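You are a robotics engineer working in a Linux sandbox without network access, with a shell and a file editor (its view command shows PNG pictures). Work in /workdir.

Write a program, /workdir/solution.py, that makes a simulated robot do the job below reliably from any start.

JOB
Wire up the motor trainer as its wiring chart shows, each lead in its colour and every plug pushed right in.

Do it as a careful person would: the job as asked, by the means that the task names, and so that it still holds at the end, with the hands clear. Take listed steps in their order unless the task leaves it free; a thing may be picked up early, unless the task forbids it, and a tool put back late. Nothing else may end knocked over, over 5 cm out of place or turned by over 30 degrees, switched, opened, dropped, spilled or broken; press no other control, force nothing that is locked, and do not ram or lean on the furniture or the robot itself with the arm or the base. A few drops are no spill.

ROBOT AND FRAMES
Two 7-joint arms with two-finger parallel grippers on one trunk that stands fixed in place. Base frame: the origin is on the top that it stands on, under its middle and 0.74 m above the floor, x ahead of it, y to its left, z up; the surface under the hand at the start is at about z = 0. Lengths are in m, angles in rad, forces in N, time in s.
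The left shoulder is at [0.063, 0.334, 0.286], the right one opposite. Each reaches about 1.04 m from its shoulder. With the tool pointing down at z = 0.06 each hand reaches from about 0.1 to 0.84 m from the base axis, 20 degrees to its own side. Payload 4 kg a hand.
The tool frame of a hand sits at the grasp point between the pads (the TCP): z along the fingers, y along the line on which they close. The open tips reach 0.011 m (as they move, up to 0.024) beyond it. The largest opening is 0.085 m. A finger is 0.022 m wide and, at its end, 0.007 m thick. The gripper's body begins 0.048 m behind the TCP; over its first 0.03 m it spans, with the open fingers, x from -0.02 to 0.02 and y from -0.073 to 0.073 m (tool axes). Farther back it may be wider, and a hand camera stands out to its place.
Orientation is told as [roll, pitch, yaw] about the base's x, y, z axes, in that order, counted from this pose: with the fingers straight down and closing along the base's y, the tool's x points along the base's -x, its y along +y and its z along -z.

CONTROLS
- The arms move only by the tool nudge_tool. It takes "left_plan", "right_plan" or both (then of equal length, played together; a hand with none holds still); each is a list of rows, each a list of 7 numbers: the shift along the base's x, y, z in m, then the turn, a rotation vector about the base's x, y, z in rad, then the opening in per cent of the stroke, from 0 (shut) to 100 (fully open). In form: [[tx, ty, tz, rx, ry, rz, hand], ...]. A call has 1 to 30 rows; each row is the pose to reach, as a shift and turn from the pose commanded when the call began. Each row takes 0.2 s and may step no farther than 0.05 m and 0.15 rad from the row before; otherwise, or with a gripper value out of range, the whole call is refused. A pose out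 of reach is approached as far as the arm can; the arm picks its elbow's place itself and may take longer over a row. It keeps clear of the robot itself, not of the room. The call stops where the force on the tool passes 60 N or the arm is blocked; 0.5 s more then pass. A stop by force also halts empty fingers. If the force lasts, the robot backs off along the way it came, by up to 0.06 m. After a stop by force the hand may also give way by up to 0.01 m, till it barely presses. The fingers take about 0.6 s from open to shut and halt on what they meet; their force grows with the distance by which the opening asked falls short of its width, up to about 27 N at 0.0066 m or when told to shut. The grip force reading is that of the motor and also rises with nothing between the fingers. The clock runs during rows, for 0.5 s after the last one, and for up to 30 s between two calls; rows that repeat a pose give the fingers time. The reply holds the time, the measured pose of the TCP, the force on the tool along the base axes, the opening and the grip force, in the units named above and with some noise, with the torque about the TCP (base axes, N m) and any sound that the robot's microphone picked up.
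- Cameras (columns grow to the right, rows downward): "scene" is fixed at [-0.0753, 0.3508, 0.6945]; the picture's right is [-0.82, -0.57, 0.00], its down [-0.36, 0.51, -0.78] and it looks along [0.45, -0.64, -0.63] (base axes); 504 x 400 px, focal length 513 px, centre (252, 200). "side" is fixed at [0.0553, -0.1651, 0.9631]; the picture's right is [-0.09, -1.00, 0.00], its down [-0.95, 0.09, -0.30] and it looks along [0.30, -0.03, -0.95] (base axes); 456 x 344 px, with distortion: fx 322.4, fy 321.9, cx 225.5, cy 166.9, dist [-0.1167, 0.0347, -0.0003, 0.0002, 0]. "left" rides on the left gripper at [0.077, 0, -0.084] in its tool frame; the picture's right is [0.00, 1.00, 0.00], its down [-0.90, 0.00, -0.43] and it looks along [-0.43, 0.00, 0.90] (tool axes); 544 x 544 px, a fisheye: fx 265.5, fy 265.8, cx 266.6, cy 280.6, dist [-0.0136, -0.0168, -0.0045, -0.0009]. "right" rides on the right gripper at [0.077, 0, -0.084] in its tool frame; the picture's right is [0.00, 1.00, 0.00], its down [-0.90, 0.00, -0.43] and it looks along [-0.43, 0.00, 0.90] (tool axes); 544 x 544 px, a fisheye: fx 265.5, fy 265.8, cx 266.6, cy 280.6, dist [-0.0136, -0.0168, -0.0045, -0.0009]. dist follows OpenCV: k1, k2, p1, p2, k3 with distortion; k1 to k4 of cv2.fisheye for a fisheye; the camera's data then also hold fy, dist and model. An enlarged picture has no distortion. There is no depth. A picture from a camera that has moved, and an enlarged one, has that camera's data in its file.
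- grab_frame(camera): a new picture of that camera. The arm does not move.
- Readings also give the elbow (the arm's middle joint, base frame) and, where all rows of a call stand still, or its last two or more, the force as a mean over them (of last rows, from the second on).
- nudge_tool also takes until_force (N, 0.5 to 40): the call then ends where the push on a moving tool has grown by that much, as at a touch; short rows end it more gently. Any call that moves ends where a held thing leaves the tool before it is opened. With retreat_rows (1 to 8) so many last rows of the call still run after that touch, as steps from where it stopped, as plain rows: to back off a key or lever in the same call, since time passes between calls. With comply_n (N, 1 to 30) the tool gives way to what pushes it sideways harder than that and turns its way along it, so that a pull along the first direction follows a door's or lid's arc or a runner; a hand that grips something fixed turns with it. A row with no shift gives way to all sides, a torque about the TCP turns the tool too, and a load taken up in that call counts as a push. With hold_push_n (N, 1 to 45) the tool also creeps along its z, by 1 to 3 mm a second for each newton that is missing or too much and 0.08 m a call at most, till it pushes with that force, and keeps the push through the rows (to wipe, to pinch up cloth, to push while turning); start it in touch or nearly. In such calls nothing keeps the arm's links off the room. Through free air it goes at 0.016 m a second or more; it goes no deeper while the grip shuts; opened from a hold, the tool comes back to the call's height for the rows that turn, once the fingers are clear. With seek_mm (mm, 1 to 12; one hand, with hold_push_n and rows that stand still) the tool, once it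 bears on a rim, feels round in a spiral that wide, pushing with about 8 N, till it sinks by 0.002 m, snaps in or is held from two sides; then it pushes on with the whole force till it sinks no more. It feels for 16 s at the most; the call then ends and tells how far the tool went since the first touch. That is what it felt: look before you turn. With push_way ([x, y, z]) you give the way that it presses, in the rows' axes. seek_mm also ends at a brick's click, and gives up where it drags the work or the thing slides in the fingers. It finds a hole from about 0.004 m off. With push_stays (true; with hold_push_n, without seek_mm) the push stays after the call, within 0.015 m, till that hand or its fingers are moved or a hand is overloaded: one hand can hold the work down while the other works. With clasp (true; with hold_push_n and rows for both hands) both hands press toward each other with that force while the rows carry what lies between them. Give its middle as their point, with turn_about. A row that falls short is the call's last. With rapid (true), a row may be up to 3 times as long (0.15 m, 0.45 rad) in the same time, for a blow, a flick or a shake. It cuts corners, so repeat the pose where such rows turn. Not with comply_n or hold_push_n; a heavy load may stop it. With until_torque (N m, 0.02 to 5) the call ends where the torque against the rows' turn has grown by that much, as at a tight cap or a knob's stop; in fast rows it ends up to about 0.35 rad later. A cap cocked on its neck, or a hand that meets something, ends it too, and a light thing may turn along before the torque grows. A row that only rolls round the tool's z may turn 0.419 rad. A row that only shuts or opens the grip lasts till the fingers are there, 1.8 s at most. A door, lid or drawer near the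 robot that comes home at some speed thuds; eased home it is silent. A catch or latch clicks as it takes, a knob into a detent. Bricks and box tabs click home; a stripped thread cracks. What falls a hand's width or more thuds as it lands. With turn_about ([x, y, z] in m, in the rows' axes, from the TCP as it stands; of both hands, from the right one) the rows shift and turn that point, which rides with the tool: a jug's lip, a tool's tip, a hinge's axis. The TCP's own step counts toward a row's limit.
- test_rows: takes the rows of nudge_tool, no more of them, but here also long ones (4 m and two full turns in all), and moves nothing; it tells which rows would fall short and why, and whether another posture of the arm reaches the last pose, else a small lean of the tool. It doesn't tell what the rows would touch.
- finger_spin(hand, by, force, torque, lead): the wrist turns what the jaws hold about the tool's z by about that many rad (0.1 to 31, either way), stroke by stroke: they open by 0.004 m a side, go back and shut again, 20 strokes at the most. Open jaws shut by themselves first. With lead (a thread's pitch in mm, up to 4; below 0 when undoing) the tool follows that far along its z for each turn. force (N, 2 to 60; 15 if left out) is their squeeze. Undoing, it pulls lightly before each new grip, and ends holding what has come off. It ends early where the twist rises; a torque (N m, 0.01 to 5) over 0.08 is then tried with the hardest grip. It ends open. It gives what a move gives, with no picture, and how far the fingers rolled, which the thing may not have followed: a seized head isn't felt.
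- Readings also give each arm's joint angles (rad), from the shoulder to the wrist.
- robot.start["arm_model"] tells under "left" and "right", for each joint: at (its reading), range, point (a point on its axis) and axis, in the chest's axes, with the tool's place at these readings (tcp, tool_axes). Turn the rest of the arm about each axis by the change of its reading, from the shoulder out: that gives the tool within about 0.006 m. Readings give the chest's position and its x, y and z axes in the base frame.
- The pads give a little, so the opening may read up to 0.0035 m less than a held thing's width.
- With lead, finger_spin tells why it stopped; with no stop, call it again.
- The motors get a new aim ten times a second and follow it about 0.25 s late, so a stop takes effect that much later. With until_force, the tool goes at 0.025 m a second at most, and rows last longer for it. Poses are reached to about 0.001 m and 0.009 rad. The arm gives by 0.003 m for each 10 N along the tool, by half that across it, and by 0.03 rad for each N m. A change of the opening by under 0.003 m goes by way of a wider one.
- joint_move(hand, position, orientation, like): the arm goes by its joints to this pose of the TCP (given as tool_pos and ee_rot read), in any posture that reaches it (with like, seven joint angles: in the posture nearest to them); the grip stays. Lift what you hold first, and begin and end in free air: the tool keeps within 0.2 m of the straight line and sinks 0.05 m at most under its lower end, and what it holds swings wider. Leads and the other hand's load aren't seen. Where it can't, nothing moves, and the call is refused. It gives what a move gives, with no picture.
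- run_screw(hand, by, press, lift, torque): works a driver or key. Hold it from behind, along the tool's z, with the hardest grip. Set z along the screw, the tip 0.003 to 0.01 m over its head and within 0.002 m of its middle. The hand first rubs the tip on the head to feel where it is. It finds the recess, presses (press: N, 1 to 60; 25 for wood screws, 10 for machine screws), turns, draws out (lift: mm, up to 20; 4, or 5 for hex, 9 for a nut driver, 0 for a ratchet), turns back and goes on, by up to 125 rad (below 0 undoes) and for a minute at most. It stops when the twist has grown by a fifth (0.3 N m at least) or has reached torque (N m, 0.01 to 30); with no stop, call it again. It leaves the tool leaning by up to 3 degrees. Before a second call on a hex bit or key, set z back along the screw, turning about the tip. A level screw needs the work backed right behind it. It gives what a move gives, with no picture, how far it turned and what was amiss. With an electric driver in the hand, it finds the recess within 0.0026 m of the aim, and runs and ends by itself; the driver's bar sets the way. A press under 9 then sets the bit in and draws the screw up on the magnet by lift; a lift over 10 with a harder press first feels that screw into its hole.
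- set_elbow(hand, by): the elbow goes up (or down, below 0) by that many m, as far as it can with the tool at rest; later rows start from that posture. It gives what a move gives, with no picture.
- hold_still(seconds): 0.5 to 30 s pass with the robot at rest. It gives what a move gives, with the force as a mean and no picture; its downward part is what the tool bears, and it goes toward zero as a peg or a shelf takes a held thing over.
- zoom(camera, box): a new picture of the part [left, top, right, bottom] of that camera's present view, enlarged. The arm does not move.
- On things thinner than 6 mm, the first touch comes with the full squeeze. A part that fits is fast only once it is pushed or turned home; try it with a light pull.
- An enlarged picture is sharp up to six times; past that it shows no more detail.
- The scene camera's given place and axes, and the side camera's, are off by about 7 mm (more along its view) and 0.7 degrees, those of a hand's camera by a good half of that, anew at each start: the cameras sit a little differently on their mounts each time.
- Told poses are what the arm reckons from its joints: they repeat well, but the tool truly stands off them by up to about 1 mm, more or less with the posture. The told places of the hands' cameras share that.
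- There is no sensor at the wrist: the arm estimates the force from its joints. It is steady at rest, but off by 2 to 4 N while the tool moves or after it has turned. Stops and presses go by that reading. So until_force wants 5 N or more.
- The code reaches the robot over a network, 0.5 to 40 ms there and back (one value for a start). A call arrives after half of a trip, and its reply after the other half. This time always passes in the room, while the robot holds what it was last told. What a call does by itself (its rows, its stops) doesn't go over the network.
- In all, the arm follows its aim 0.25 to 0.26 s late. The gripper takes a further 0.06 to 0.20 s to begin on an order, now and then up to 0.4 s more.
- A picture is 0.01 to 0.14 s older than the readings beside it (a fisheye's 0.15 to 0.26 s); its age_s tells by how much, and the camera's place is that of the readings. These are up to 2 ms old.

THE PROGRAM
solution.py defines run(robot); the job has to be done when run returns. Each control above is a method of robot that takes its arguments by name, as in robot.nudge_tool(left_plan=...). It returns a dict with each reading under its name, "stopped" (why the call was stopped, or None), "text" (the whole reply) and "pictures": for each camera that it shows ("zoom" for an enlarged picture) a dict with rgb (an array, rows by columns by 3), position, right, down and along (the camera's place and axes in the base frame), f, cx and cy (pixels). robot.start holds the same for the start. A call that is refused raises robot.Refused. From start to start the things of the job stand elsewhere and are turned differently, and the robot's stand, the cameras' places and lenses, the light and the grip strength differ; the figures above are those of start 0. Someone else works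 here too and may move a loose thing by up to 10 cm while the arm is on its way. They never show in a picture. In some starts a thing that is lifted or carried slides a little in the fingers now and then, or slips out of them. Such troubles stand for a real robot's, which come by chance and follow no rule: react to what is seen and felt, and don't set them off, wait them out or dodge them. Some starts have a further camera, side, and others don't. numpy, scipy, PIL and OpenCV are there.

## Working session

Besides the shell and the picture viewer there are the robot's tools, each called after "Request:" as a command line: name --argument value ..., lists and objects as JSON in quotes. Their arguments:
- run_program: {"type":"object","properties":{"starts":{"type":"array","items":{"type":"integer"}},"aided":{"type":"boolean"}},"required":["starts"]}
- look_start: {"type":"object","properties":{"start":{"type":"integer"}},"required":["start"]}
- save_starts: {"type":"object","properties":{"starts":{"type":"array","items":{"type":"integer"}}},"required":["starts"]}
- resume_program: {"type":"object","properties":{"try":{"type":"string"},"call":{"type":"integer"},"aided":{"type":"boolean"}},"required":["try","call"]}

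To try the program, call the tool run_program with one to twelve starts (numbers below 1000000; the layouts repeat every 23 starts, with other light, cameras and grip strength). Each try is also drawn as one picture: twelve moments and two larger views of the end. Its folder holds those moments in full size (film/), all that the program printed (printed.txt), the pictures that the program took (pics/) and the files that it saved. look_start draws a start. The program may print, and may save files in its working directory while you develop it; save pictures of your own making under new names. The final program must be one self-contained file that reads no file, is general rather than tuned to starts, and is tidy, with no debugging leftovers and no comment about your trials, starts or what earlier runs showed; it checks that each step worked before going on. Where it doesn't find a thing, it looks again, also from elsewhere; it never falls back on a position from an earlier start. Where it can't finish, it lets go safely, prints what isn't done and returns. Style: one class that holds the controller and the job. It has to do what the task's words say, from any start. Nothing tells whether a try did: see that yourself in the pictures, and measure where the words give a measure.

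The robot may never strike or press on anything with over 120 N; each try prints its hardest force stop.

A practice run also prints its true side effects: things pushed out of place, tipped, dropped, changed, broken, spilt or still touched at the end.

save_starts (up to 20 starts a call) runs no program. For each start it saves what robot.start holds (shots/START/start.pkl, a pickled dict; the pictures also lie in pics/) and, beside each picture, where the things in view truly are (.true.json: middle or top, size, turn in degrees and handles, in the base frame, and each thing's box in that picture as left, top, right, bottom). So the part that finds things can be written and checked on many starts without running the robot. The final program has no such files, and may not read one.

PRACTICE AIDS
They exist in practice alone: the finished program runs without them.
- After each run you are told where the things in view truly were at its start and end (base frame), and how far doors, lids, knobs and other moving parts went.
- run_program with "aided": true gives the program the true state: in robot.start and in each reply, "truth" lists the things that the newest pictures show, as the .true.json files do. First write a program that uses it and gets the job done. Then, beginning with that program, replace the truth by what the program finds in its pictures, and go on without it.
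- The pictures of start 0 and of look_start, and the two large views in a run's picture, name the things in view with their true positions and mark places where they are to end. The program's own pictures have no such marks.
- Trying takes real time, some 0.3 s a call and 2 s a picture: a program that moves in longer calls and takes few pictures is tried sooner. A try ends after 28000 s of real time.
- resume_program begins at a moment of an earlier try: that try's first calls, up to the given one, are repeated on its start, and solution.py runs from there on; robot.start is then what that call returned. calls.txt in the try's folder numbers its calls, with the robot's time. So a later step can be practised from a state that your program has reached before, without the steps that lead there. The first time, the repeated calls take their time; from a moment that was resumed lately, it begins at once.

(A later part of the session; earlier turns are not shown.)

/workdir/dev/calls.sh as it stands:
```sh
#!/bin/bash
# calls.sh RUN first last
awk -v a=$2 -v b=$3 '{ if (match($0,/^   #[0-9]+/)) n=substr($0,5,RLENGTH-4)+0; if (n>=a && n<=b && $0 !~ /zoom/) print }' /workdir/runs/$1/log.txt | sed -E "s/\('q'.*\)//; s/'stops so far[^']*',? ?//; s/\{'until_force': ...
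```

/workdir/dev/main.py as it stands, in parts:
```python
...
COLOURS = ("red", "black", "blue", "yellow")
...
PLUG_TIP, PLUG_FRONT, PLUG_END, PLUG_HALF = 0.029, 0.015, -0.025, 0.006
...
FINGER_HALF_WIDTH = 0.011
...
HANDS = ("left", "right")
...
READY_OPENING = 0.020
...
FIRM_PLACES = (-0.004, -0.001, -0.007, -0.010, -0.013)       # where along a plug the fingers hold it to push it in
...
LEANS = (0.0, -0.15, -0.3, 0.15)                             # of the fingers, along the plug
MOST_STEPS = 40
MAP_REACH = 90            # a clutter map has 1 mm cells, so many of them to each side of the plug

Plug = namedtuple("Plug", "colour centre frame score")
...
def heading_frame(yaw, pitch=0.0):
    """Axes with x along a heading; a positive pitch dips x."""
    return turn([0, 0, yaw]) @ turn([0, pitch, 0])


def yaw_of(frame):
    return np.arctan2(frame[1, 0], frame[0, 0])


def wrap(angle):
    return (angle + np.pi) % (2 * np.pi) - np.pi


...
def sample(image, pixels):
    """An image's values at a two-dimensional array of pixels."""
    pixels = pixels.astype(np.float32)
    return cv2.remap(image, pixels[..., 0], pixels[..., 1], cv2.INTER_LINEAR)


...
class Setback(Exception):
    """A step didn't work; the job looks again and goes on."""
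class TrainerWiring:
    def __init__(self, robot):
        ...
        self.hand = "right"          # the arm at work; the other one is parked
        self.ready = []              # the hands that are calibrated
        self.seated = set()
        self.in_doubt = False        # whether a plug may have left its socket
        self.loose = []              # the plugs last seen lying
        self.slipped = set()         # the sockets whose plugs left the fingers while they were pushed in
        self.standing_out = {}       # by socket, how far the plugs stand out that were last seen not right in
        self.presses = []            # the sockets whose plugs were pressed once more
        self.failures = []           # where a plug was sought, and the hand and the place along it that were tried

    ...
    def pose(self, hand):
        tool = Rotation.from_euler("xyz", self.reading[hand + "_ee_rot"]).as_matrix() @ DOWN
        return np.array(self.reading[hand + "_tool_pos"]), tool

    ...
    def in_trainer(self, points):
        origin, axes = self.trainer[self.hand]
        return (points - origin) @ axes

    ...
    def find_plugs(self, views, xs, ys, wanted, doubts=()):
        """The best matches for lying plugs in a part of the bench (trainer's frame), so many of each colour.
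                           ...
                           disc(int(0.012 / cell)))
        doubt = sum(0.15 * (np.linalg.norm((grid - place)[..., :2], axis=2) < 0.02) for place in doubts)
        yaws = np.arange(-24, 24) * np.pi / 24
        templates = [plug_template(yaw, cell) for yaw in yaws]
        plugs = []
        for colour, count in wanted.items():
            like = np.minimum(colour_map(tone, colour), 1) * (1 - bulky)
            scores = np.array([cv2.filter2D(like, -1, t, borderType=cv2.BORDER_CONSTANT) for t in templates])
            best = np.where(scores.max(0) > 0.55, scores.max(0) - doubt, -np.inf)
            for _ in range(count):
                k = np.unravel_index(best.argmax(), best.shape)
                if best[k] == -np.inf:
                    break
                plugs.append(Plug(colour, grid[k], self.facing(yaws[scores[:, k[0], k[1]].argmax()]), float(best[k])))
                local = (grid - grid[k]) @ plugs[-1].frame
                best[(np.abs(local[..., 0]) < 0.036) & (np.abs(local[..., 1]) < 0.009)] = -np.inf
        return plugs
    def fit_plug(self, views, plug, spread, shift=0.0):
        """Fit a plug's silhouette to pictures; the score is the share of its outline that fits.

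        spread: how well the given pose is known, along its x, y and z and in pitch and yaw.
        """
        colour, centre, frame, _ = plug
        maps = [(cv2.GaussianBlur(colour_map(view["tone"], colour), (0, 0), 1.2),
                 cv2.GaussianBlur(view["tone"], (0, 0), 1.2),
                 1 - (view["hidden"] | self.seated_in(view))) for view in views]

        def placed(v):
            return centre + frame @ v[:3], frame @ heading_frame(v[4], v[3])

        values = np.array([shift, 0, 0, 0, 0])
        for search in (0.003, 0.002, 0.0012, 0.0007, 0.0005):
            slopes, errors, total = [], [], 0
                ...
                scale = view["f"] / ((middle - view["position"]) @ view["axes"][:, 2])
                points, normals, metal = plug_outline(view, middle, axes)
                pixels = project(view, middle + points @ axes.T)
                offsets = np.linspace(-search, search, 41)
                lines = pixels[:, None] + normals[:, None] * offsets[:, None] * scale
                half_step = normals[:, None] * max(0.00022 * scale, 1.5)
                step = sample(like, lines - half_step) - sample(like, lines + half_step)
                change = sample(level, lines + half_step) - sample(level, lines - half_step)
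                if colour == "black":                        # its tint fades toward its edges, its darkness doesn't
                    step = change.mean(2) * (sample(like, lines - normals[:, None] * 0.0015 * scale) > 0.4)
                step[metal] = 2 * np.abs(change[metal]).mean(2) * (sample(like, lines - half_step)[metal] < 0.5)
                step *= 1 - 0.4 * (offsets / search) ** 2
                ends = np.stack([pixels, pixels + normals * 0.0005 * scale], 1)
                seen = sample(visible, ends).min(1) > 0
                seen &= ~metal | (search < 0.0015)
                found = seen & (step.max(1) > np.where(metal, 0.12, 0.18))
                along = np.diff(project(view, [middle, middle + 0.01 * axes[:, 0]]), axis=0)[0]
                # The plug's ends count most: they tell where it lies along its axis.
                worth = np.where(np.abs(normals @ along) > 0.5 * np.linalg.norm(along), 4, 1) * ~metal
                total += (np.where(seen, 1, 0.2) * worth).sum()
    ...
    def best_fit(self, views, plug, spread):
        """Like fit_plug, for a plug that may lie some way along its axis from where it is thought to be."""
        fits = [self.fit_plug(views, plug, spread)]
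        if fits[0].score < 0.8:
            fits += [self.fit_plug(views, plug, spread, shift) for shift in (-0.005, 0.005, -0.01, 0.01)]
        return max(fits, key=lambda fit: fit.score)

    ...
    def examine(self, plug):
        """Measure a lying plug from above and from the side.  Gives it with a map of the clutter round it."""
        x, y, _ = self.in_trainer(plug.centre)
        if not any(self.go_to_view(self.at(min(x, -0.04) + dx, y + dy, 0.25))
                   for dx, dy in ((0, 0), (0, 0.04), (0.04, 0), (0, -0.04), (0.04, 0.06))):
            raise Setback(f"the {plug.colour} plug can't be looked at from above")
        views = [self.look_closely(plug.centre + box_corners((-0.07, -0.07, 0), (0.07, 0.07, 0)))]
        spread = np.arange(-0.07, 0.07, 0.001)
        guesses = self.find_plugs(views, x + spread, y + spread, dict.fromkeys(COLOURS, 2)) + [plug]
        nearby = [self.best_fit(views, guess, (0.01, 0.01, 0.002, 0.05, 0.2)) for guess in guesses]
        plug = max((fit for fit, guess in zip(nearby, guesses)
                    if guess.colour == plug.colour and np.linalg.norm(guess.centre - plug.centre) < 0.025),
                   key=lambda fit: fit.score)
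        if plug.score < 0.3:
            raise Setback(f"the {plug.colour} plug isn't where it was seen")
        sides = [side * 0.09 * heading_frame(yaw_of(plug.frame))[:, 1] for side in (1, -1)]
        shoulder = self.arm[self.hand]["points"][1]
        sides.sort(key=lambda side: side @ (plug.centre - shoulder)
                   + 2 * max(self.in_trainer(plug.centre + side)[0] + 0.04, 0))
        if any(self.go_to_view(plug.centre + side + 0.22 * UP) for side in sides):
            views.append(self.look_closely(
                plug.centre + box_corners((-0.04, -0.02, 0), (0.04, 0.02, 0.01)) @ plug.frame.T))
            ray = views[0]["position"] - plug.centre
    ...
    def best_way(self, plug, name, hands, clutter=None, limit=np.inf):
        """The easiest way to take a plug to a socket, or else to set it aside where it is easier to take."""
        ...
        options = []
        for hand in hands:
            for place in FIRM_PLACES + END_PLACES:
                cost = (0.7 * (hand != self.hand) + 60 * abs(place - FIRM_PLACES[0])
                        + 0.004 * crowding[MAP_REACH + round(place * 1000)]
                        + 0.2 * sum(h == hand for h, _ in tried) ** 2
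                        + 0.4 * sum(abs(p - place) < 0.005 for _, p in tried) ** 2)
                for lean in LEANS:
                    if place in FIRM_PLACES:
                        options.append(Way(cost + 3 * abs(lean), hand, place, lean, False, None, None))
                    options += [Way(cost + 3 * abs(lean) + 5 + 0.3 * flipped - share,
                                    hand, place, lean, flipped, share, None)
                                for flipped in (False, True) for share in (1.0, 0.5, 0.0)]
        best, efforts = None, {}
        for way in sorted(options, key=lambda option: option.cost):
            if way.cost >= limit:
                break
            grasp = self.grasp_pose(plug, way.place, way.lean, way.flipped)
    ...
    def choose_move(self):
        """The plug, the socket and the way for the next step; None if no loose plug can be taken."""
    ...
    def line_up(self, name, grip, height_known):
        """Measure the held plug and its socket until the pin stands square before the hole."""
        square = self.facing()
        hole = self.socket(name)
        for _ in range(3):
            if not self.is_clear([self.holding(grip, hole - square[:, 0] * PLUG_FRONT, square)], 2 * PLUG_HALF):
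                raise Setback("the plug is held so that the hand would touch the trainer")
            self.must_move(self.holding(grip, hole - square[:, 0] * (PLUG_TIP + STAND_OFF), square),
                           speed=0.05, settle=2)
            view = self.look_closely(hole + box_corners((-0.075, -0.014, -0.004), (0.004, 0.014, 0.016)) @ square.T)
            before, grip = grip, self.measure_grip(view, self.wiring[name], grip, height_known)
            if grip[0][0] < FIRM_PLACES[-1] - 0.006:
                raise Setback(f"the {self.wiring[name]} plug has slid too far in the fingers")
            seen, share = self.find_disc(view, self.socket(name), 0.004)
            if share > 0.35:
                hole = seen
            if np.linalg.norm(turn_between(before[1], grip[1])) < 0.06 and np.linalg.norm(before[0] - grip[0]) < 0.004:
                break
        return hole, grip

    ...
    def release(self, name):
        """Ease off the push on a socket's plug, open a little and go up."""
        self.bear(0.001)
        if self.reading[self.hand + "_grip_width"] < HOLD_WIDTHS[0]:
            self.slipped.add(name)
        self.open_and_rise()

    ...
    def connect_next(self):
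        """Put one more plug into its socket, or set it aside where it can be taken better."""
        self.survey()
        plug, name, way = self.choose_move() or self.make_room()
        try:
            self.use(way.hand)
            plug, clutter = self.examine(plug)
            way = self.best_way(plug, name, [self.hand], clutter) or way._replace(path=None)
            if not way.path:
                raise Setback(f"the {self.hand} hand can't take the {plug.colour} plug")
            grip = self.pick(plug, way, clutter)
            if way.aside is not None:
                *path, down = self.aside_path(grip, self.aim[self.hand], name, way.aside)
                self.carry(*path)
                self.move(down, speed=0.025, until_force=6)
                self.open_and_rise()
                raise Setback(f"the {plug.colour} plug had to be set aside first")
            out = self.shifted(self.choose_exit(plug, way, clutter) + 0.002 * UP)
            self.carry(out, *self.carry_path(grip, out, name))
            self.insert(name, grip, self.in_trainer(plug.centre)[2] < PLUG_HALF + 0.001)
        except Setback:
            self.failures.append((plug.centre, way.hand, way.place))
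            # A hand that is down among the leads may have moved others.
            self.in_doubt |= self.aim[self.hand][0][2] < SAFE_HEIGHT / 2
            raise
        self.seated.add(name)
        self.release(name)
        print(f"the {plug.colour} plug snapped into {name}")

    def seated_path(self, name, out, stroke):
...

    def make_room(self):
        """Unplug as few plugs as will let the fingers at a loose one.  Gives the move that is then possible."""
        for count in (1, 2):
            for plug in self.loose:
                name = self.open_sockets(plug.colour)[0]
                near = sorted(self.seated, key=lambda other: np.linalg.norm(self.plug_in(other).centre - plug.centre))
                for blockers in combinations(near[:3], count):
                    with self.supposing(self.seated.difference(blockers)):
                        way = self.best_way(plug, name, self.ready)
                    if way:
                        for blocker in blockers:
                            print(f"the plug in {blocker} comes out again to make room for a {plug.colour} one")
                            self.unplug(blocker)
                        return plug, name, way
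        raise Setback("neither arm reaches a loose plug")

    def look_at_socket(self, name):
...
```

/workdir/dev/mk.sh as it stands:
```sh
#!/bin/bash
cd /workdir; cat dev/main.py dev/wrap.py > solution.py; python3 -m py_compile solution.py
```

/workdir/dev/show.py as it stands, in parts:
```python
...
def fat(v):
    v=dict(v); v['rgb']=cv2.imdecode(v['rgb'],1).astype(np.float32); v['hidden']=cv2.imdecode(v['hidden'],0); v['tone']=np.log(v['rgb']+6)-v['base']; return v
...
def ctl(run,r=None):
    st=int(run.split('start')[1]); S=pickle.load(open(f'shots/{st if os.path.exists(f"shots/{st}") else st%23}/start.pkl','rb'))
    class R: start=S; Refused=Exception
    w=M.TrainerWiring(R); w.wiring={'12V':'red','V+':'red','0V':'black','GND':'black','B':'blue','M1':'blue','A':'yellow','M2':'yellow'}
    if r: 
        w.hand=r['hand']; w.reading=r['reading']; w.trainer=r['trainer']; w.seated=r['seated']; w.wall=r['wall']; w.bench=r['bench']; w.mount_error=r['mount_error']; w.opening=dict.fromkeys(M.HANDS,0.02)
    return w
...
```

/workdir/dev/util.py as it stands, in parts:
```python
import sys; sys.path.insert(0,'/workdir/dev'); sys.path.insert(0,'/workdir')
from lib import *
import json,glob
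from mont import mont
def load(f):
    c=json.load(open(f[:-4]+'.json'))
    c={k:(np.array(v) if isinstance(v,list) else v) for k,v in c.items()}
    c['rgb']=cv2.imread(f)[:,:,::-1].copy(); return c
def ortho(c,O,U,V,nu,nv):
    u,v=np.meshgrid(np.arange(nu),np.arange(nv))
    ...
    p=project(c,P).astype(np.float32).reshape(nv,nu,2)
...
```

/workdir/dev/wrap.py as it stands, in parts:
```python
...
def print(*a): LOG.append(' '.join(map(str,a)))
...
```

```bash
cd /workdir; cat > dev/t45.py <<'E'
"""top-view fits: score of the chosen fit against the reversed one"""
from show import *
import random
random.seed(1); rows=[]
for run in sorted(glob.glob('runs/0[2-3]*/rec.pkl')):
    name=run.split('/')[1]
    if int(name[:3])<22: continue
    try: rec,log=pickle.load(open(run,'rb'))
    except Exception: continue
    for r in rec:
        if r['kind']!='fit' or len(r['views'])!=1 or r.get('held') or r.get('socket'): continue
        p=M.Plug(*r['out'])
        if not (p.score<0.85 or p.frame[0,0]<-0.1 or random.random()<0.12): continue
        w=ctl('runs/'+name,r); v=[fat(x) for x in r['views']]
        q=w.best_fit(v,p._replace(centre=p.centre-0.007*p.frame[:,0],frame=p.frame@M.heading_frame(np.pi)),(0.01, 0.01, 0.002, 0.05, 0.2))
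        rows.append((p.score-q.score,name,r['n'],p.colour,round(float(p.score),2),round(float(q.score),2),round(np.degrees(M.yaw_of(p.frame))),np.round(w.in_trainer(p.centre)[:2]*1000)))
rows.sort(key=lambda r:r[0]); print(len(rows),np.percentile([r[0] for r in rows],[1,5,10,25,50]).round(2),np.percentile([r[5] for r in rows],[10,50,90]))
for r in rows[:16]: print(*r[1:])
print([r[1:7] for r in rows if abs(r[6])>110])
E
time python3 dev/t45.py
```

```text
151 [-0.19 -0.01  0.16  0.25  0.27] [0.49 0.69 0.74]
039_start850062 887 black 0.27 0.68 7 [-21. 157.]
039_start850062 800 black 0.33 0.59 179 [-47. 152.]
039_start850062 659 black 0.21 0.32 173 [-68. 137.]
031_start305859 230 black 0.27 0.35 4 [-95. 115.]
039_start850062 941 black 0.32 0.38 -175 [-113.  154.]
039_start850062 864 black 0.31 0.33 175 [-71. 159.]
039_start850062 828 black 0.34 0.35 -151 [-142.  127.]
039_start850062 913 black 0.3 0.32 175 [-71. 160.]
028_start12 283 black 0.0 0.0 23 [-14. 149.]
031_start305859 248 black 0.0 0.0 1 [-76.  99.]
039_start850062 692 black 0.0 0.0 0 [ -7. 138.]
032_start512445 210 red 0.58 0.44 15 [-16.  58.]
025_start731520 224 black 0.77 0.62 36 [-51. 167.]
023_start15967 224 black 0.77 0.62 36 [-51. 167.]
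026_start215745 224 black 0.78 0.62 36 [-52. 167.]
027_start196429 261 yellow 0.62 0.46 -41 [-68. -29.]
[('039_start850062', 800, 'black', 0.33, 0.59, 179), ('039_start850062', 659, 'black', 0.21, 0.32, 173), ('039_start850062', 941, 'black', 0.32, 0.38, -175), ('039_start850062', 864, 'black', 0.31, 0.33, 175), ('039_start850062', 828, 'black', 0.34, 0.35, -151), ('039_start850062', 913, 'black', 0.3, 0.32, 175), ('032_start512445', 267, 'black', 1.0, 0.67, 119)]
real	1m16.894s
user	1m11.917s
sys	0m2.862s
```

```bash
cd /workdir; python3 - <<'E'
p='dev/main.py'; s=open(p).read()
def rep(a,b):
    global s
    assert s.count(a)==1,(s.count(a),a); s=s.replace(a,b)
rep('''            best = np.where(scores.max(0) > 0.55,''','''            scores += 0.15 * np.minimum(np.cos(yaws), 0)[:, None, None]      # in doubt, a plug points to the trainer
            best = np.where(scores.max(0) > 0.55,''')
rep('''        guesses = self.find_plugs(views, x + spread, y + spread, dict.fromkeys(COLOURS, 2)) + [plug]
''','''        reverse = plug._replace(centre=plug.centre - 0.007 * plug.frame[:, 0], frame=plug.frame @ heading_frame(np.pi))
        guesses = self.find_plugs(views, x + spread, y + spread, dict.fromkeys(COLOURS, 2)) + [plug, reverse]
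''')
rep('''        if plug.score < 0.3:
            raise Setback(f"the {plug.colour} plug isn't where it was seen")''','''        if plug.score < 0.35:
            raise Setback(f"the {plug.colour} plug isn't where it was seen")''')
rep('''                if colour == "black":                        # its tint fades toward its edges, its darkness doesn't
                    step = change.mean(2) * (sample(like, lines - normals[:, None] * 0.0015 * scale) > 0.4)
''','''                if colour == "black":                        # its tint fades toward its edges, its darkness doesn't
                    tinted = sample(like, lines - normals[:, None] * 0.0015 * scale) > 0.4
                    step = change.mean(2) * (tinted | in_hand)       # in the hand it may gleam, and no shadow misleads
''')
rep('''        colour, centre, frame, _ = plug
        maps =''','''        colour, centre, frame, _ = plug
        in_hand = self.opening[self.hand] == 0
        maps =''')
rep('''                    if place in FIRM_PLACES:
''','''                    if place in FIRM_PLACES and place + 0.03 * lean > -0.018:    # else only the pads' corners hold it
''')
rep('''            if grip[0][0] < FIRM_PLACES[-1] - 0.006:''','''            if grip[0][0] < -PLUG_FRONT - FINGER_HALF_WIDTH + 0.004:''')
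rep('''        plug, name, way = self.choose_move() or self.make_room()
''','''        move = self.choose_move()
        if not move or self.vain_tries >= MOST_VAIN_TRIES:
            move = self.make_room(move[2].cost - 1 if move else np.inf) or move
        if not move:
            raise Setback("neither arm reaches a loose plug")
        plug, name, way = move
''')
rep('''            self.failures.append((plug.centre, way.hand, way.place))
''','''            self.failures.append((plug.centre, way.hand, way.place))
            self.vain_tries += 1
''')
rep('''        self.seated.add(name)
        self.release(name)
        print(''','''        self.seated.add(name)
        self.vain_tries = 0
        self.release(name)
        print(''')
rep('''    def make_room(self):
        """Unplug as few plugs as will let the fingers at a loose one.  Gives the move that is then possible."""''',
'''    def make_room(self, limit):
        """Unplug as few plugs as will open a way, below some cost, to a loose one.  Gives that move, or None."""''')
rep('''                        way = self.best_way(plug, name, self.ready)
                    if way:
''','''                        way = self.best_way(plug, name, self.ready, limit=limit)
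                    if way:
                        self.vain_tries = 0
''')
rep('''                        return plug, name, way
        raise Setback("neither arm reaches a loose plug")
''','''                        return plug, name, way
        return None
''')
rep('''        self.failures = []           # where''','''        self.vain_tries = 0          # since a plug last went in
        self.failures = []           # where''')
rep('''MOST_STEPS = 40
''','''MOST_STEPS = 40
MOST_VAIN_TRIES = 4       # after so many, a seated plug that is in the way comes out again
''')
open(p,'w').write(s)
E
awk 'length>120' dev/main.py; cat dev/mk.sh; cat runs/039_start850062/calls.txt | sed -n '310,316p'; ls runs/039_start850062
```

```text
#!/bin/bash
cd /workdir; cat dev/main.py dev/wrap.py > solution.py; python3 -m py_compile solution.py
310 457.9 s nudge_tool
311 460.4 s nudge_tool
312 461.5 s nudge_tool
313 466.0 s nudge_tool
314 467.1 s nudge_tool
315 467.1 s zoom
316 468.8 s nudge_tool
calls.txt
film
film.png
log.txt
pics
printed.txt
rec.pkl
solution.py
```

```bash
cd /workdir; ls dev | tr '\n' ' '; grep -l "rec.pkl\|start.pkl" dev/p*.py dev/r*.py 2>/dev/null; f=$(ls -t dev/p*.py | head -1); echo $f; cat $f | head -50
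```

```text
ba0.py brief.py calls.sh col.py col2.py edit24.py fault.py fresh.py geo.py kin.py lay.py lib.py main.py main_016.py main_018.py main_021.py main_022.py main_023.py main_025.py main_026.py main_027.py main_030.py main_032.py main_039.py main_v1.py mk.sh pressall.py show.py starts.txt stress.py t1.py t10.py t11.py t12.py t13.py t14.py t15.py t16.py t17.py t18.py t19.py t2.py t20.py t21.py t22.py t23.py t24.py t25.py t26.py t27.py t28.py t29.py t3.py t30.py t31.py t32.py t4.py t40.py t41.py t42.py t43.py t44.py t45.py t5.py t6.py t7.py t8.py t9.py tidy.py util.py wrap.py dev/pressall.py

class PressAll(Dbg):
    def inspect(s):
        if len(s.seated)==8: s.slipped|=set(s.wiring)
        super().inspect()
Dbg=PressAll
```

```bash
cd /workdir; ls shots | tr '\n' ' '; cat > dev/probe.py <<'E'
"""probe.py RUN N [extra code]: solution.py that goes on from call N of a recorded run"""
import sys,pickle,base64,glob,zlib,numpy as np
run=glob.glob('/workdir/runs/'+sys.argv[1])[0]; n=int(sys.argv[2]); st=int(run.split('start')[1])
rec,log=pickle.load(open(run+'/rec.pkl','rb')); r=[r for r in rec if r['n']<=n][-1]
S=pickle.load(open(f'/workdir/shots/{st}/start.pkl','rb'))
S['pictures']={h:{**S['pictures'][h],'rgb':np.zeros_like(S['pictures'][h]['rgb'])} for h in ('left','right')}; S.pop('truth',None)
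state={k:r[k] for k in ('trainer','seated','wall','bench','mount_error','hand')}
blob=base64.b64encode(zlib.compress(pickle.dumps((S,state)))).decode()
code=f'''
import base64,zlib
S0,STATE=pickle.loads(zlib.decompress(base64.b64decode("{blob}")))
class Probe(Dbg):
    def __init__(s,robot):
        now=robot.start; robot.start=S0; super().__init__(robot); s.reading=now; s.aim={{h:s.pose(h) for h in HANDS}}
        s.__dict__.update(STATE); s.opening=dict.fromkeys(HANDS,READY_OPENING); s.ready=list(HANDS)
        s.wiring={{'12V':'red','V+':'red','0V':'black','GND':'black','B':'blue','M1':'blue','A':'yellow','M2':'yellow'}}
    def prepare(s):
        {sys.argv[3] if len(sys.argv)>3 else 'pass'}
Dbg=Probe
'''
open('/workdir/solution.py','w').write(open('/workdir/dev/main.py').read()+open('/workdir/dev/wrap.py').read()+code)
print(state['hand'],state['seated'])
E
```

```text
0 1 10 101 11 12 123456 13 14 15 16 17 18 19 2 20 21 22 2345 242866 250003 3 31415 4 40007 5 512 6 65000 7 777777 8 880011 9 9001 999998 
```

Request:
save_starts --starts '[850062]'

```text
shots/850062: start.pkl, pics/000_scene.true.json, pics/000_right.true.json, pics/000_left.true.json, pics/000_side.true.json
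```

```bash
cd /workdir; python3 dev/probe.py 039_start850062 285 && python3 -m py_compile solution.py
```

```text
left {'GND', 'M2', 'V+', 'A', 'M1', 'B', '12V'}
```

Request:
resume_program --try "039_start850062" --call 285

```text
start 850062: the program ran to its end; ended at 484 s after 40 calls; force stops 0; side effects: none; picture: runs/041_start850062/film.png
truly, at the start (base frame, m): black lead middle [0.25, 0.038, 0.003]; black plug middle [0.343, 0.076, 0.006], turned -83.0 degrees; black plug middle [0.349, 0.022, 0.006], turned -83.0 degrees; red lead middle [0.171, -0.056, 0.003]; red plug middle [0.265, -0.02, 0.006], turned -85.0 degrees; red plug middle [0.27, -0.074, 0.006], turned -85.0 degrees; blue lead middle [0.231, -0.177, 0.003]; blue plug middle [0.327, -0.148, 0.006], turned -88.0 degrees; blue plug middle [0.328, -0.202, 0.006], turned -88.0 degrees; yellow lead middle [0.167, -0.238, 0.003]; yellow plug middle [0.268, -0.239, 0.006], turned -106.0 degrees; yellow plug middle [0.253, -0.291, 0.006], turned -106.0 degrees; wiring chart middle [0.598, -0.056, 0.133], turned -89.0 degrees; training arm turntable middle [0.325, 0.284, 0.079], turned to 40.0 degrees (shut -60.0, open 60.0); blue upper arm middle [0.298, 0.317, 0.131], turned to 43.0 degrees (shut 30.0, open 120.0); green forearm middle [0.267, 0.354, 0.163], turned to -96.0 degrees (shut -105.0, open 20.0)
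truly, at the end (base frame, m): black lead middle [0.288, -0.011, 0.025]; black plug middle [0.382, 0.025, 0.036], turned -90.0 degrees; black plug middle [0.382, -0.065, 0.036], turned -90.0 degrees; red lead middle [0.289, 0.002, 0.021]; red plug middle [0.382, 0.06, 0.036], turned -90.0 degrees; red plug middle [0.382, -0.03, 0.036], turned -90.0 degrees; blue lead middle [0.287, -0.167, 0.019]; blue plug middle [0.382, -0.14, 0.036], turned -90.0 degrees; blue plug middle [0.382, -0.195, 0.036], turned -90.0 degrees; yellow lead middle [0.29, -0.167, 0.023]; yellow plug middle [0.382, -0.105, 0.036], turned -90.0 degrees; yellow plug middle [0.382, -0.23, 0.036], turned -90.0 degrees
truly, parts that move: training arm turntable turns from -60 (shut) to 60 (open) degrees: 40 at the start, 40 to 40 on the way, 40 at the end; blue upper arm turns from 30 (shut) to 120 (open) degrees: 43 at the start, 43 to 43 on the way, 43 at the end; green forearm turns from -105 (shut) to 20 (open) degrees: -96 at the start, -96 to -96 on the way, -96 at the end
all eight plugs are in | seeks 0 pops 0 refused 0 leant 0
```

```bash
cd /workdir; grep -v "joint\|zoom\|  socket" runs/041_start850062/log.txt | sed -E "s/\('q'.*\)//" | cut -c1-150 | head -30; python3 dev/probe.py 039_start850062 285 's.vain_tries=4' && python3 -m py_compile solution.py
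```

```text
   #2 nudge l t=438.1 [0.3223, -0.0946, 0.235] [0.0, -0.003, 0.002] F [-1.4, 0.2, 1.3] w 0.0199   
  found black 1.16 [-34.0, 132.0] 
MOVE black [-34.0, 132.0] yaw 8 -> 0V hind 0.32 cost 4.95 ('left', -0.019, 0.0, False, 1.0) 0.1s
   #7 nudge l t=442.3 [0.4318, 0.0376, 0.1654] [0.0, -0.003, 0.002] F [0.6, 0.1, 1.7] w 0.0199   
   #10 nudge l t=446.2 [0.4272, 0.1249, 0.1378] [0.0, -0.002, 0.002] F [0.2, -1.5, 1.4] w 0.0199   
  fit1 black score 1.00 [-35.6, 129.7, 2.7] 
  fit2 black score 0.90 [-35.8, 129.8, 6.2] 
  WAY 1.07 ('left', -0.013, -0.15, False, None) landing [0.0, 0.0]
   #13 nudge l t=451.9 [0.3366, 0.0328, 0.0719] [0.0, -0.15, 0.096] F [2.3, -0.9, 2.9] w 0.0199   
   #14 nudge l t=454.5 [0.3435, 0.0342, 0.0275] [0.002, -0.15, 0.096] F [-0.9, -1.0, -1.0] w 0.0199 {'until_force': 6}  
   #15 nudge l t=455.6 [0.3435, 0.0343, 0.0276] [0.002, -0.15, 0.096] F [-1.1, -0.4, -1.2] w 0.012   
  exit [0.0, 0.0]
   #16 nudge l t=460.0 [0.3381, 0.0257, 0.058] [0.0, -0.152, 0.005] F [-0.3, -0.7, 2.6] w 0.012 {'until_force': 18}  
   #17 nudge l t=461.2 [0.3382, 0.0256, 0.0579] [0.0, -0.152, 0.005] F [-0.3, -0.2, 2.4] w 0.012   
  held black score 0.81 
   #19 nudge l t=462.8 [0.3319, 0.0252, 0.0577] [0.003, -0.14, -0.012] F [-0.9, -0.7, 0.9] w 0.012   
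  held black score 0.87 
  lineup hole [-0.0, 0.4, 1.2] grip [-12.8, -0.0, 23.8] -> [-19.9, 0.6, 24.2] turn [-0.2, -0.6, -1.2]
   #21 nudge l t=464.0 [0.3394, 0.0256, 0.0581] [0.002, -0.14, -0.012] F [-1.0, -0.9, 0.7] w 0.012   
   #22 nudge l t=466.3 [0.3586, 0.0257, 0.0586] [-0.002, -0.129, -0.019] F [-12.4, 2.3, 1.6] w 0.012 {'until_force': 16}  ['heard: snap']
   #23 nudge l t=467.4 [0.3588, 0.0256, 0.0576] [0.002, -0.119, -0.023] F [-20.9, 3.4, 4.1] w 0.012   
  depth 7.7
   #24 nudge l t=468.7 [0.3585, 0.0256, 0.0573] [-0.002, -0.131, -0.016] F [-3.9, 1.9, -1.8] w 0.012   
   #25 nudge l t=469.9 [0.3594, 0.0259, 0.0582] [0.002, -0.138, -0.017] F [-0.1, 1.6, -0.7] w 0.0199   
   #26 nudge l t=471.0 [0.3483, 0.0264, 0.1405] [0.002, -0.14, -0.015] F [-0.3, -0.2, -1.7] w 0.0199   
the black plug snapped into 0V
   #28 nudge l t=473.7 [0.4316, -0.0016, 0.165] [0.004, -0.002, 0.007] F [-1.0, 1.2, -0.1] w 0.0199   
   #34 nudge l t=477.6 [0.4322, -0.167, 0.1652] [0.002, 0.002, 0.009] F [0.8, 2.4, -1.7] w 0.0199   
all eight plugs are in
left {'GND', '12V', 'M1', 'B', 'A', 'M2', 'V+'}
```

Request:
resume_program --try "039_start850062" --call 285

```text
start 850062: the program ran to its end; ended at 551 s after 92 calls; force stops 0; side effects: none; picture: runs/042_start850062/film.png
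truly, at the start (base frame, m): black lead middle [0.25, 0.038, 0.003]; black plug middle [0.343, 0.076, 0.006], turned -83.0 degrees; black plug middle [0.349, 0.022, 0.006], turned -83.0 degrees; red lead middle [0.171, -0.056, 0.003]; red plug middle [0.265, -0.02, 0.006], turned -85.0 degrees; red plug middle [0.27, -0.074, 0.006], turned -85.0 degrees; blue lead middle [0.231, -0.177, 0.003]; blue plug middle [0.327, -0.148, 0.006], turned -88.0 degrees; blue plug middle [0.328, -0.202, 0.006], turned -88.0 degrees; yellow lead middle [0.167, -0.238, 0.003]; yellow plug middle [0.268, -0.239, 0.006], turned -106.0 degrees; yellow plug middle [0.253, -0.291, 0.006], turned -106.0 degrees; wiring chart middle [0.598, -0.056, 0.133], turned -89.0 degrees; training arm turntable middle [0.325, 0.284, 0.079], turned to 40.0 degrees (shut -60.0, open 60.0); blue upper arm middle [0.298, 0.317, 0.131], turned to 43.0 degrees (shut 30.0, open 120.0); green forearm middle [0.267, 0.354, 0.163], turned to -96.0 degrees (shut -105.0, open 20.0)
truly, at the end (base frame, m): black lead middle [0.289, -0.01, 0.022]; black plug middle [0.382, 0.025, 0.036], turned -90.0 degrees; black plug middle [0.382, -0.065, 0.036], turned -90.0 degrees; red lead middle [0.29, 0.003, 0.019]; red plug middle [0.382, -0.03, 0.036], turned -90.0 degrees; blue lead middle [0.287, -0.167, 0.019]; blue plug middle [0.382, -0.14, 0.036], turned -90.0 degrees; blue plug middle [0.382, -0.195, 0.036], turned -90.0 degrees; yellow lead middle [0.29, -0.167, 0.023]; yellow plug middle [0.382, -0.105, 0.036], turned -90.0 degrees; yellow plug middle [0.382, -0.23, 0.036], turned -90.0 degrees
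truly, parts that move: training arm turntable turns from -60 (shut) to 60 (open) degrees: 40 at the start, 40 to 40 on the way, 40 at the end; blue upper arm turns from 30 (shut) to 120 (open) degrees: 43 at the start, 43 to 43 on the way, 43 at the end; green forearm turns from -105 (shut) to 20 (open) degrees: -96 at the start, -96 to -96 on the way, -96 at the end; orange claw turns from -80 (shut) to 80 (open) degrees: 45 at the start, 45 to 45 on the way, 45 at the end
the plug in 12V comes out again to make room for a black one
setback: the black plug isn't where it was seen
all eight plugs are in | seeks 0 pops 1 refused 0 leant 0
```

```bash
cd /workdir; grep -v "joint\|zoom" runs/042_start850062/log.txt | sed -E "s/\('q'.*\)//" | grep -v "^   #" | cut -c1-130; diff dev/main.py dev/main_039.py | grep -c '^[<>]'
```

```text
  found black 1.17 [-32.0, 132.0] 
MOVE black [-32.0, 132.0] yaw 8 -> 0V hind 0.32 cost 5.27 ('left', -0.016, -0.15, False, 1.0) 0.2s
the plug in 12V comes out again to make room for a black one
  fit1 black score 0.12 [-50.7, 129.6, 6.0] 
setback: the black plug isn't where it was seen
  socket 12V score 0.00 [0.0, 0.0, 0.0] 
  socket V+ score 0.98 [0.7, 0.1, 0.2] 
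  socket 0V score 0.00 [0.0, 0.0, 0.0] 
  socket GND score 0.94 [0.7, 0.3, 0.1] 
  socket B score 0.98 [0.4, 0.4, -0.1] 
  socket M1 score 0.87 [0.3, -0.1, 0.1] 
  socket A score 0.93 [0.3, 0.5, 0.1] 
  socket M2 score 0.96 [0.3, 0.2, 0.3] 
  found red 1.3 [-113.0, 164.0] 
  found black 1.27 [-64.0, 132.0] 
MOVE black [-64.0, 132.0] yaw 30 -> 0V hind 0.35 cost 0.06 ('left', -0.004, 0.0, False, None) 0.1s
  fit1 black score 1.00 [-66.4, 128.6, 4.7] 
  fit2 black score 0.99 [-66.3, 128.7, 8.5] 
  WAY 0.06 ('left', -0.004, 0.0, False, None) landing [0.0, 0.0]
  exit [0.0, 0.0]
  held black score 0.77 
  lineup hole [-0.0, 0.5, 1.0] grip [-3.9, -0.0, 20.4] -> [-4.3, 0.4, 20.2] turn [-0.0, -1.5, -0.2]
  depth 14.8
the black plug snapped into 0V
  found red 1.27 [-79.0, 191.0] 
MOVE red [-79.0, 191.0] yaw 38 -> 12V hind 0.37 cost 0.09 ('left', -0.004, 0.0, False, None) 0.1s
  fit1 red score 1.00 [-80.8, 187.8, 7.8] 
  fit2 red score 0.98 [-80.8, 187.9, 8.9] 
  WAY 0.11 ('left', -0.004, 0.0, False, None) landing [0.0, 0.0]
  exit [0.0, 0.0]
  held red score 0.83 
  lineup hole [-0.0, 0.6, 1.0] grip [-3.9, -0.0, 20.3] -> [-4.5, 0.8, 19.8] turn [0.0, 1.2, -0.5]
  depth 14.7
the red plug snapped into 12V
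  socket 12V score 0.87 [0.7, 1.0, 0.5] 
  socket V+ score 0.98 [0.8, 0.3, 0.1] 
  socket 0V score 0.98 [0.7, 0.8, -0.1] 
  socket GND score 0.96 [0.8, 0.5, 0.0] 
  socket B score 0.98 [0.5, 0.4, -0.0] 
  socket M1 score 0.88 [0.6, -0.0, 0.2] 
  socket A score 0.92 [0.5, 0.5, 0.2] 
  socket M2 score 0.97 [0.5, 0.3, 0.3] 
all eight plugs are in
34
```

View /workdir/runs/042_start850062/film.png

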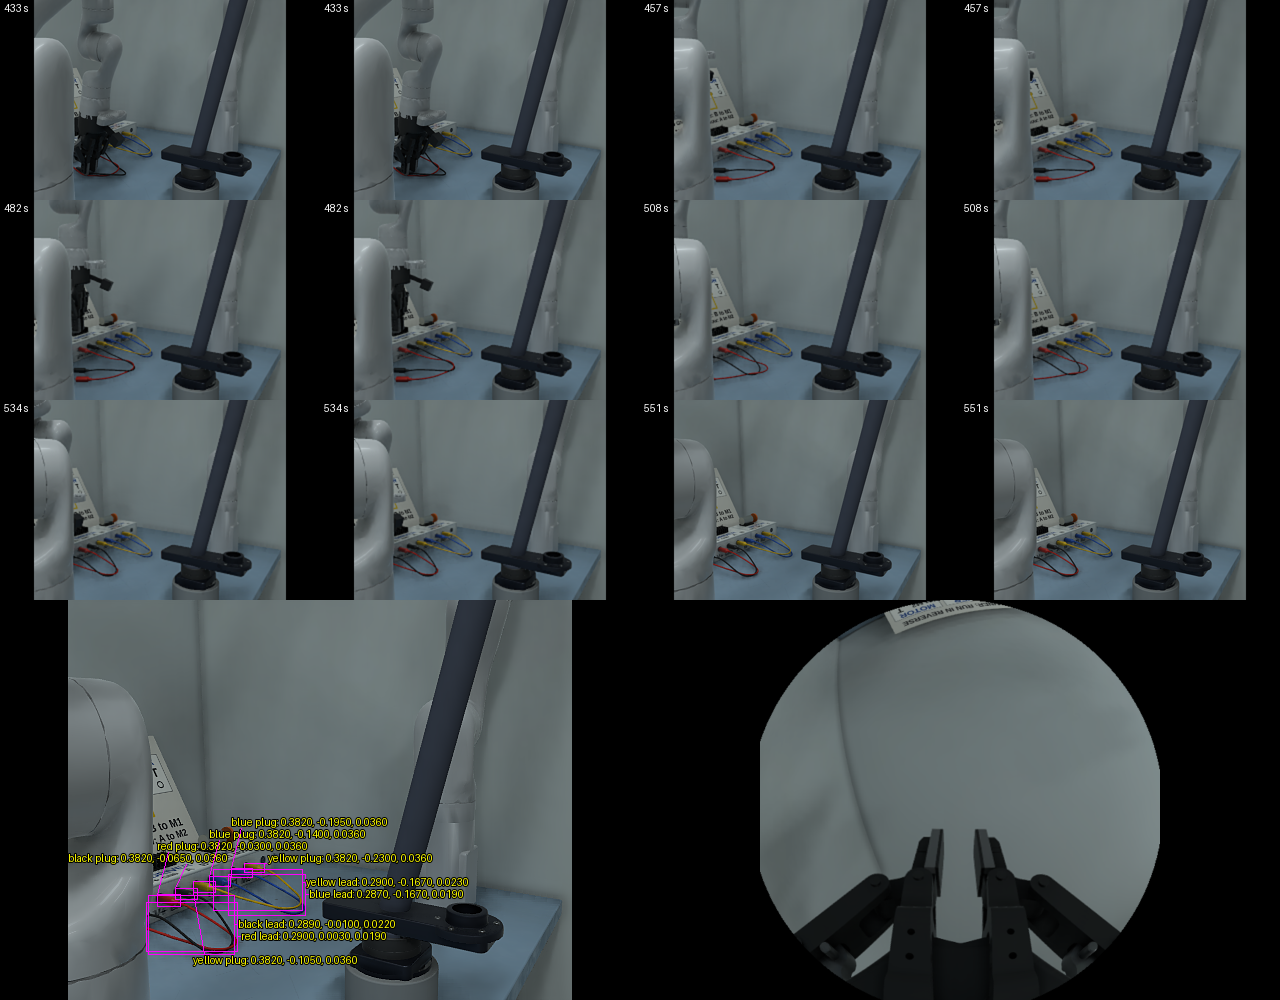

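```bash
cd /workdir; cp dev/main.py dev/main_042.py; dev/calls.sh 039_start850062 216 222 | cut -c1-110; python3 dev/probe.py 039_start850062 220 's.seated.add("GND")' && python3 -m py_compile solution.py
```

```text
   #216 l t=347.8 [0.378, -0.0646, 0.0557] [0.005, 0.033, -0.003] F [-10.6, 3.6, 0.2] w 0.012 u16  ['heard: sn
   #217 l t=348.9 [0.3782, -0.0646, 0.0558] [0.009, 0.04, -0.005] F [-18.6, 5.0, 2.4] w 0.012   
  depth 14.5
   #218 l t=350.2 [0.3779, -0.0645, 0.0555] [0.002, 0.025, -0.002] F [-2.1, 1.0, -3.0] w 0.012   
   #219 l t=351.4 [0.3792, -0.0641, 0.0565] [-0.002, 0.02, -0.002] F [0.5, 2.4, -1.4] w 0.0199   
   #220 l t=352.5 [0.3803, -0.0642, 0.14] [-0.002, 0.02, -0.002] F [0.0, 0.9, -1.8] w 0.0199   
the black plug snapped into GND
   #221 joint l t=353.9 [0.3217, -0.0944, 0.2353] [-0.004, 0.002, 0.007] F [0.2, 1.8, -1.9] w 0.0199   
   #222 l t=354.8 [0.3221, -0.0944, 0.2349] [-0.004, 0.004, 0.007] F [0.2, 1.5, -1.1] w 0.0199   
left {'M2', 'M1', 'B', 'A', 'V+', '12V'}
```

Request:
resume_program --try "039_start850062" --call 220

```text
start 850062: the program ran to its end; ended at 442 s after 67 calls; force stops 0; side effects: none; picture: runs/043_start850062/film.png
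truly, at the start (base frame, m): black lead middle [0.25, 0.038, 0.003]; black plug middle [0.343, 0.076, 0.006], turned -83.0 degrees; black plug middle [0.349, 0.022, 0.006], turned -83.0 degrees; red lead middle [0.171, -0.056, 0.003]; red plug middle [0.265, -0.02, 0.006], turned -85.0 degrees; red plug middle [0.27, -0.074, 0.006], turned -85.0 degrees; blue lead middle [0.231, -0.177, 0.003]; blue plug middle [0.327, -0.148, 0.006], turned -88.0 degrees; blue plug middle [0.328, -0.202, 0.006], turned -88.0 degrees; yellow lead middle [0.167, -0.238, 0.003]; yellow plug middle [0.268, -0.239, 0.006], turned -106.0 degrees; yellow plug middle [0.253, -0.291, 0.006], turned -106.0 degrees; wiring chart middle [0.598, -0.056, 0.133], turned -89.0 degrees; training arm turntable middle [0.325, 0.284, 0.079], turned to 40.0 degrees (shut -60.0, open 60.0); blue upper arm middle [0.298, 0.317, 0.131], turned to 43.0 degrees (shut 30.0, open 120.0); green forearm middle [0.267, 0.354, 0.163], turned to -96.0 degrees (shut -105.0, open 20.0)
truly, at the end (base frame, m): black lead middle [0.289, -0.013, 0.02]; black plug middle [0.382, 0.025, 0.036], turned -90.0 degrees; black plug middle [0.382, -0.065, 0.036], turned -90.0 degrees; red lead middle [0.295, -0.003, 0.016]; red plug middle [0.382, 0.06, 0.036], turned -90.0 degrees; red plug middle [0.382, -0.03, 0.036], turned -90.0 degrees; blue lead middle [0.287, -0.167, 0.019]; blue plug middle [0.382, -0.14, 0.036], turned -90.0 degrees; blue plug middle [0.382, -0.195, 0.036], turned -90.0 degrees; yellow lead middle [0.29, -0.167, 0.023]; yellow plug middle [0.382, -0.105, 0.036], turned -90.0 degrees; yellow plug middle [0.382, -0.23, 0.036], turned -90.0 degrees
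truly, parts that move: training arm turntable turns from -60 (shut) to 60 (open) degrees: 40 at the start, 40 to 40 on the way, 40 at the end; blue upper arm turns from 30 (shut) to 120 (open) degrees: 43 at the start, 43 to 43 on the way, 43 at the end; green forearm turns from -105 (shut) to 20 (open) degrees: -96 at the start, -96 to -96 on the way, -96 at the end
setback: the black plug had to be set aside first
all eight plugs are in | seeks 0 pops 0 refused 0 leant 0
```

```bash
cd /workdir; bash dev/mk.sh; cat dev/fresh.py; python3 dev/fresh.py 77 5 5 5 5 9 9 12 6 22 15 1
```

```text
"""fresh.py SEED layouts... : unused start numbers"""
import glob,random,sys
used={int(r.split('start')[1]) for r in glob.glob('/workdir/runs/*start*')}
random.seed(int(sys.argv[1])); o=[]
for l in map(int,sys.argv[2:]):
    while True:
        n=random.randrange(1000,43000)*23+l
        if n not in used and n not in o: break
    o.append(n)
print(o)
[320418, 385485, 314093, 196425, 463620, 740839, 863938, 944478, 381477, 242274, 860891]
```

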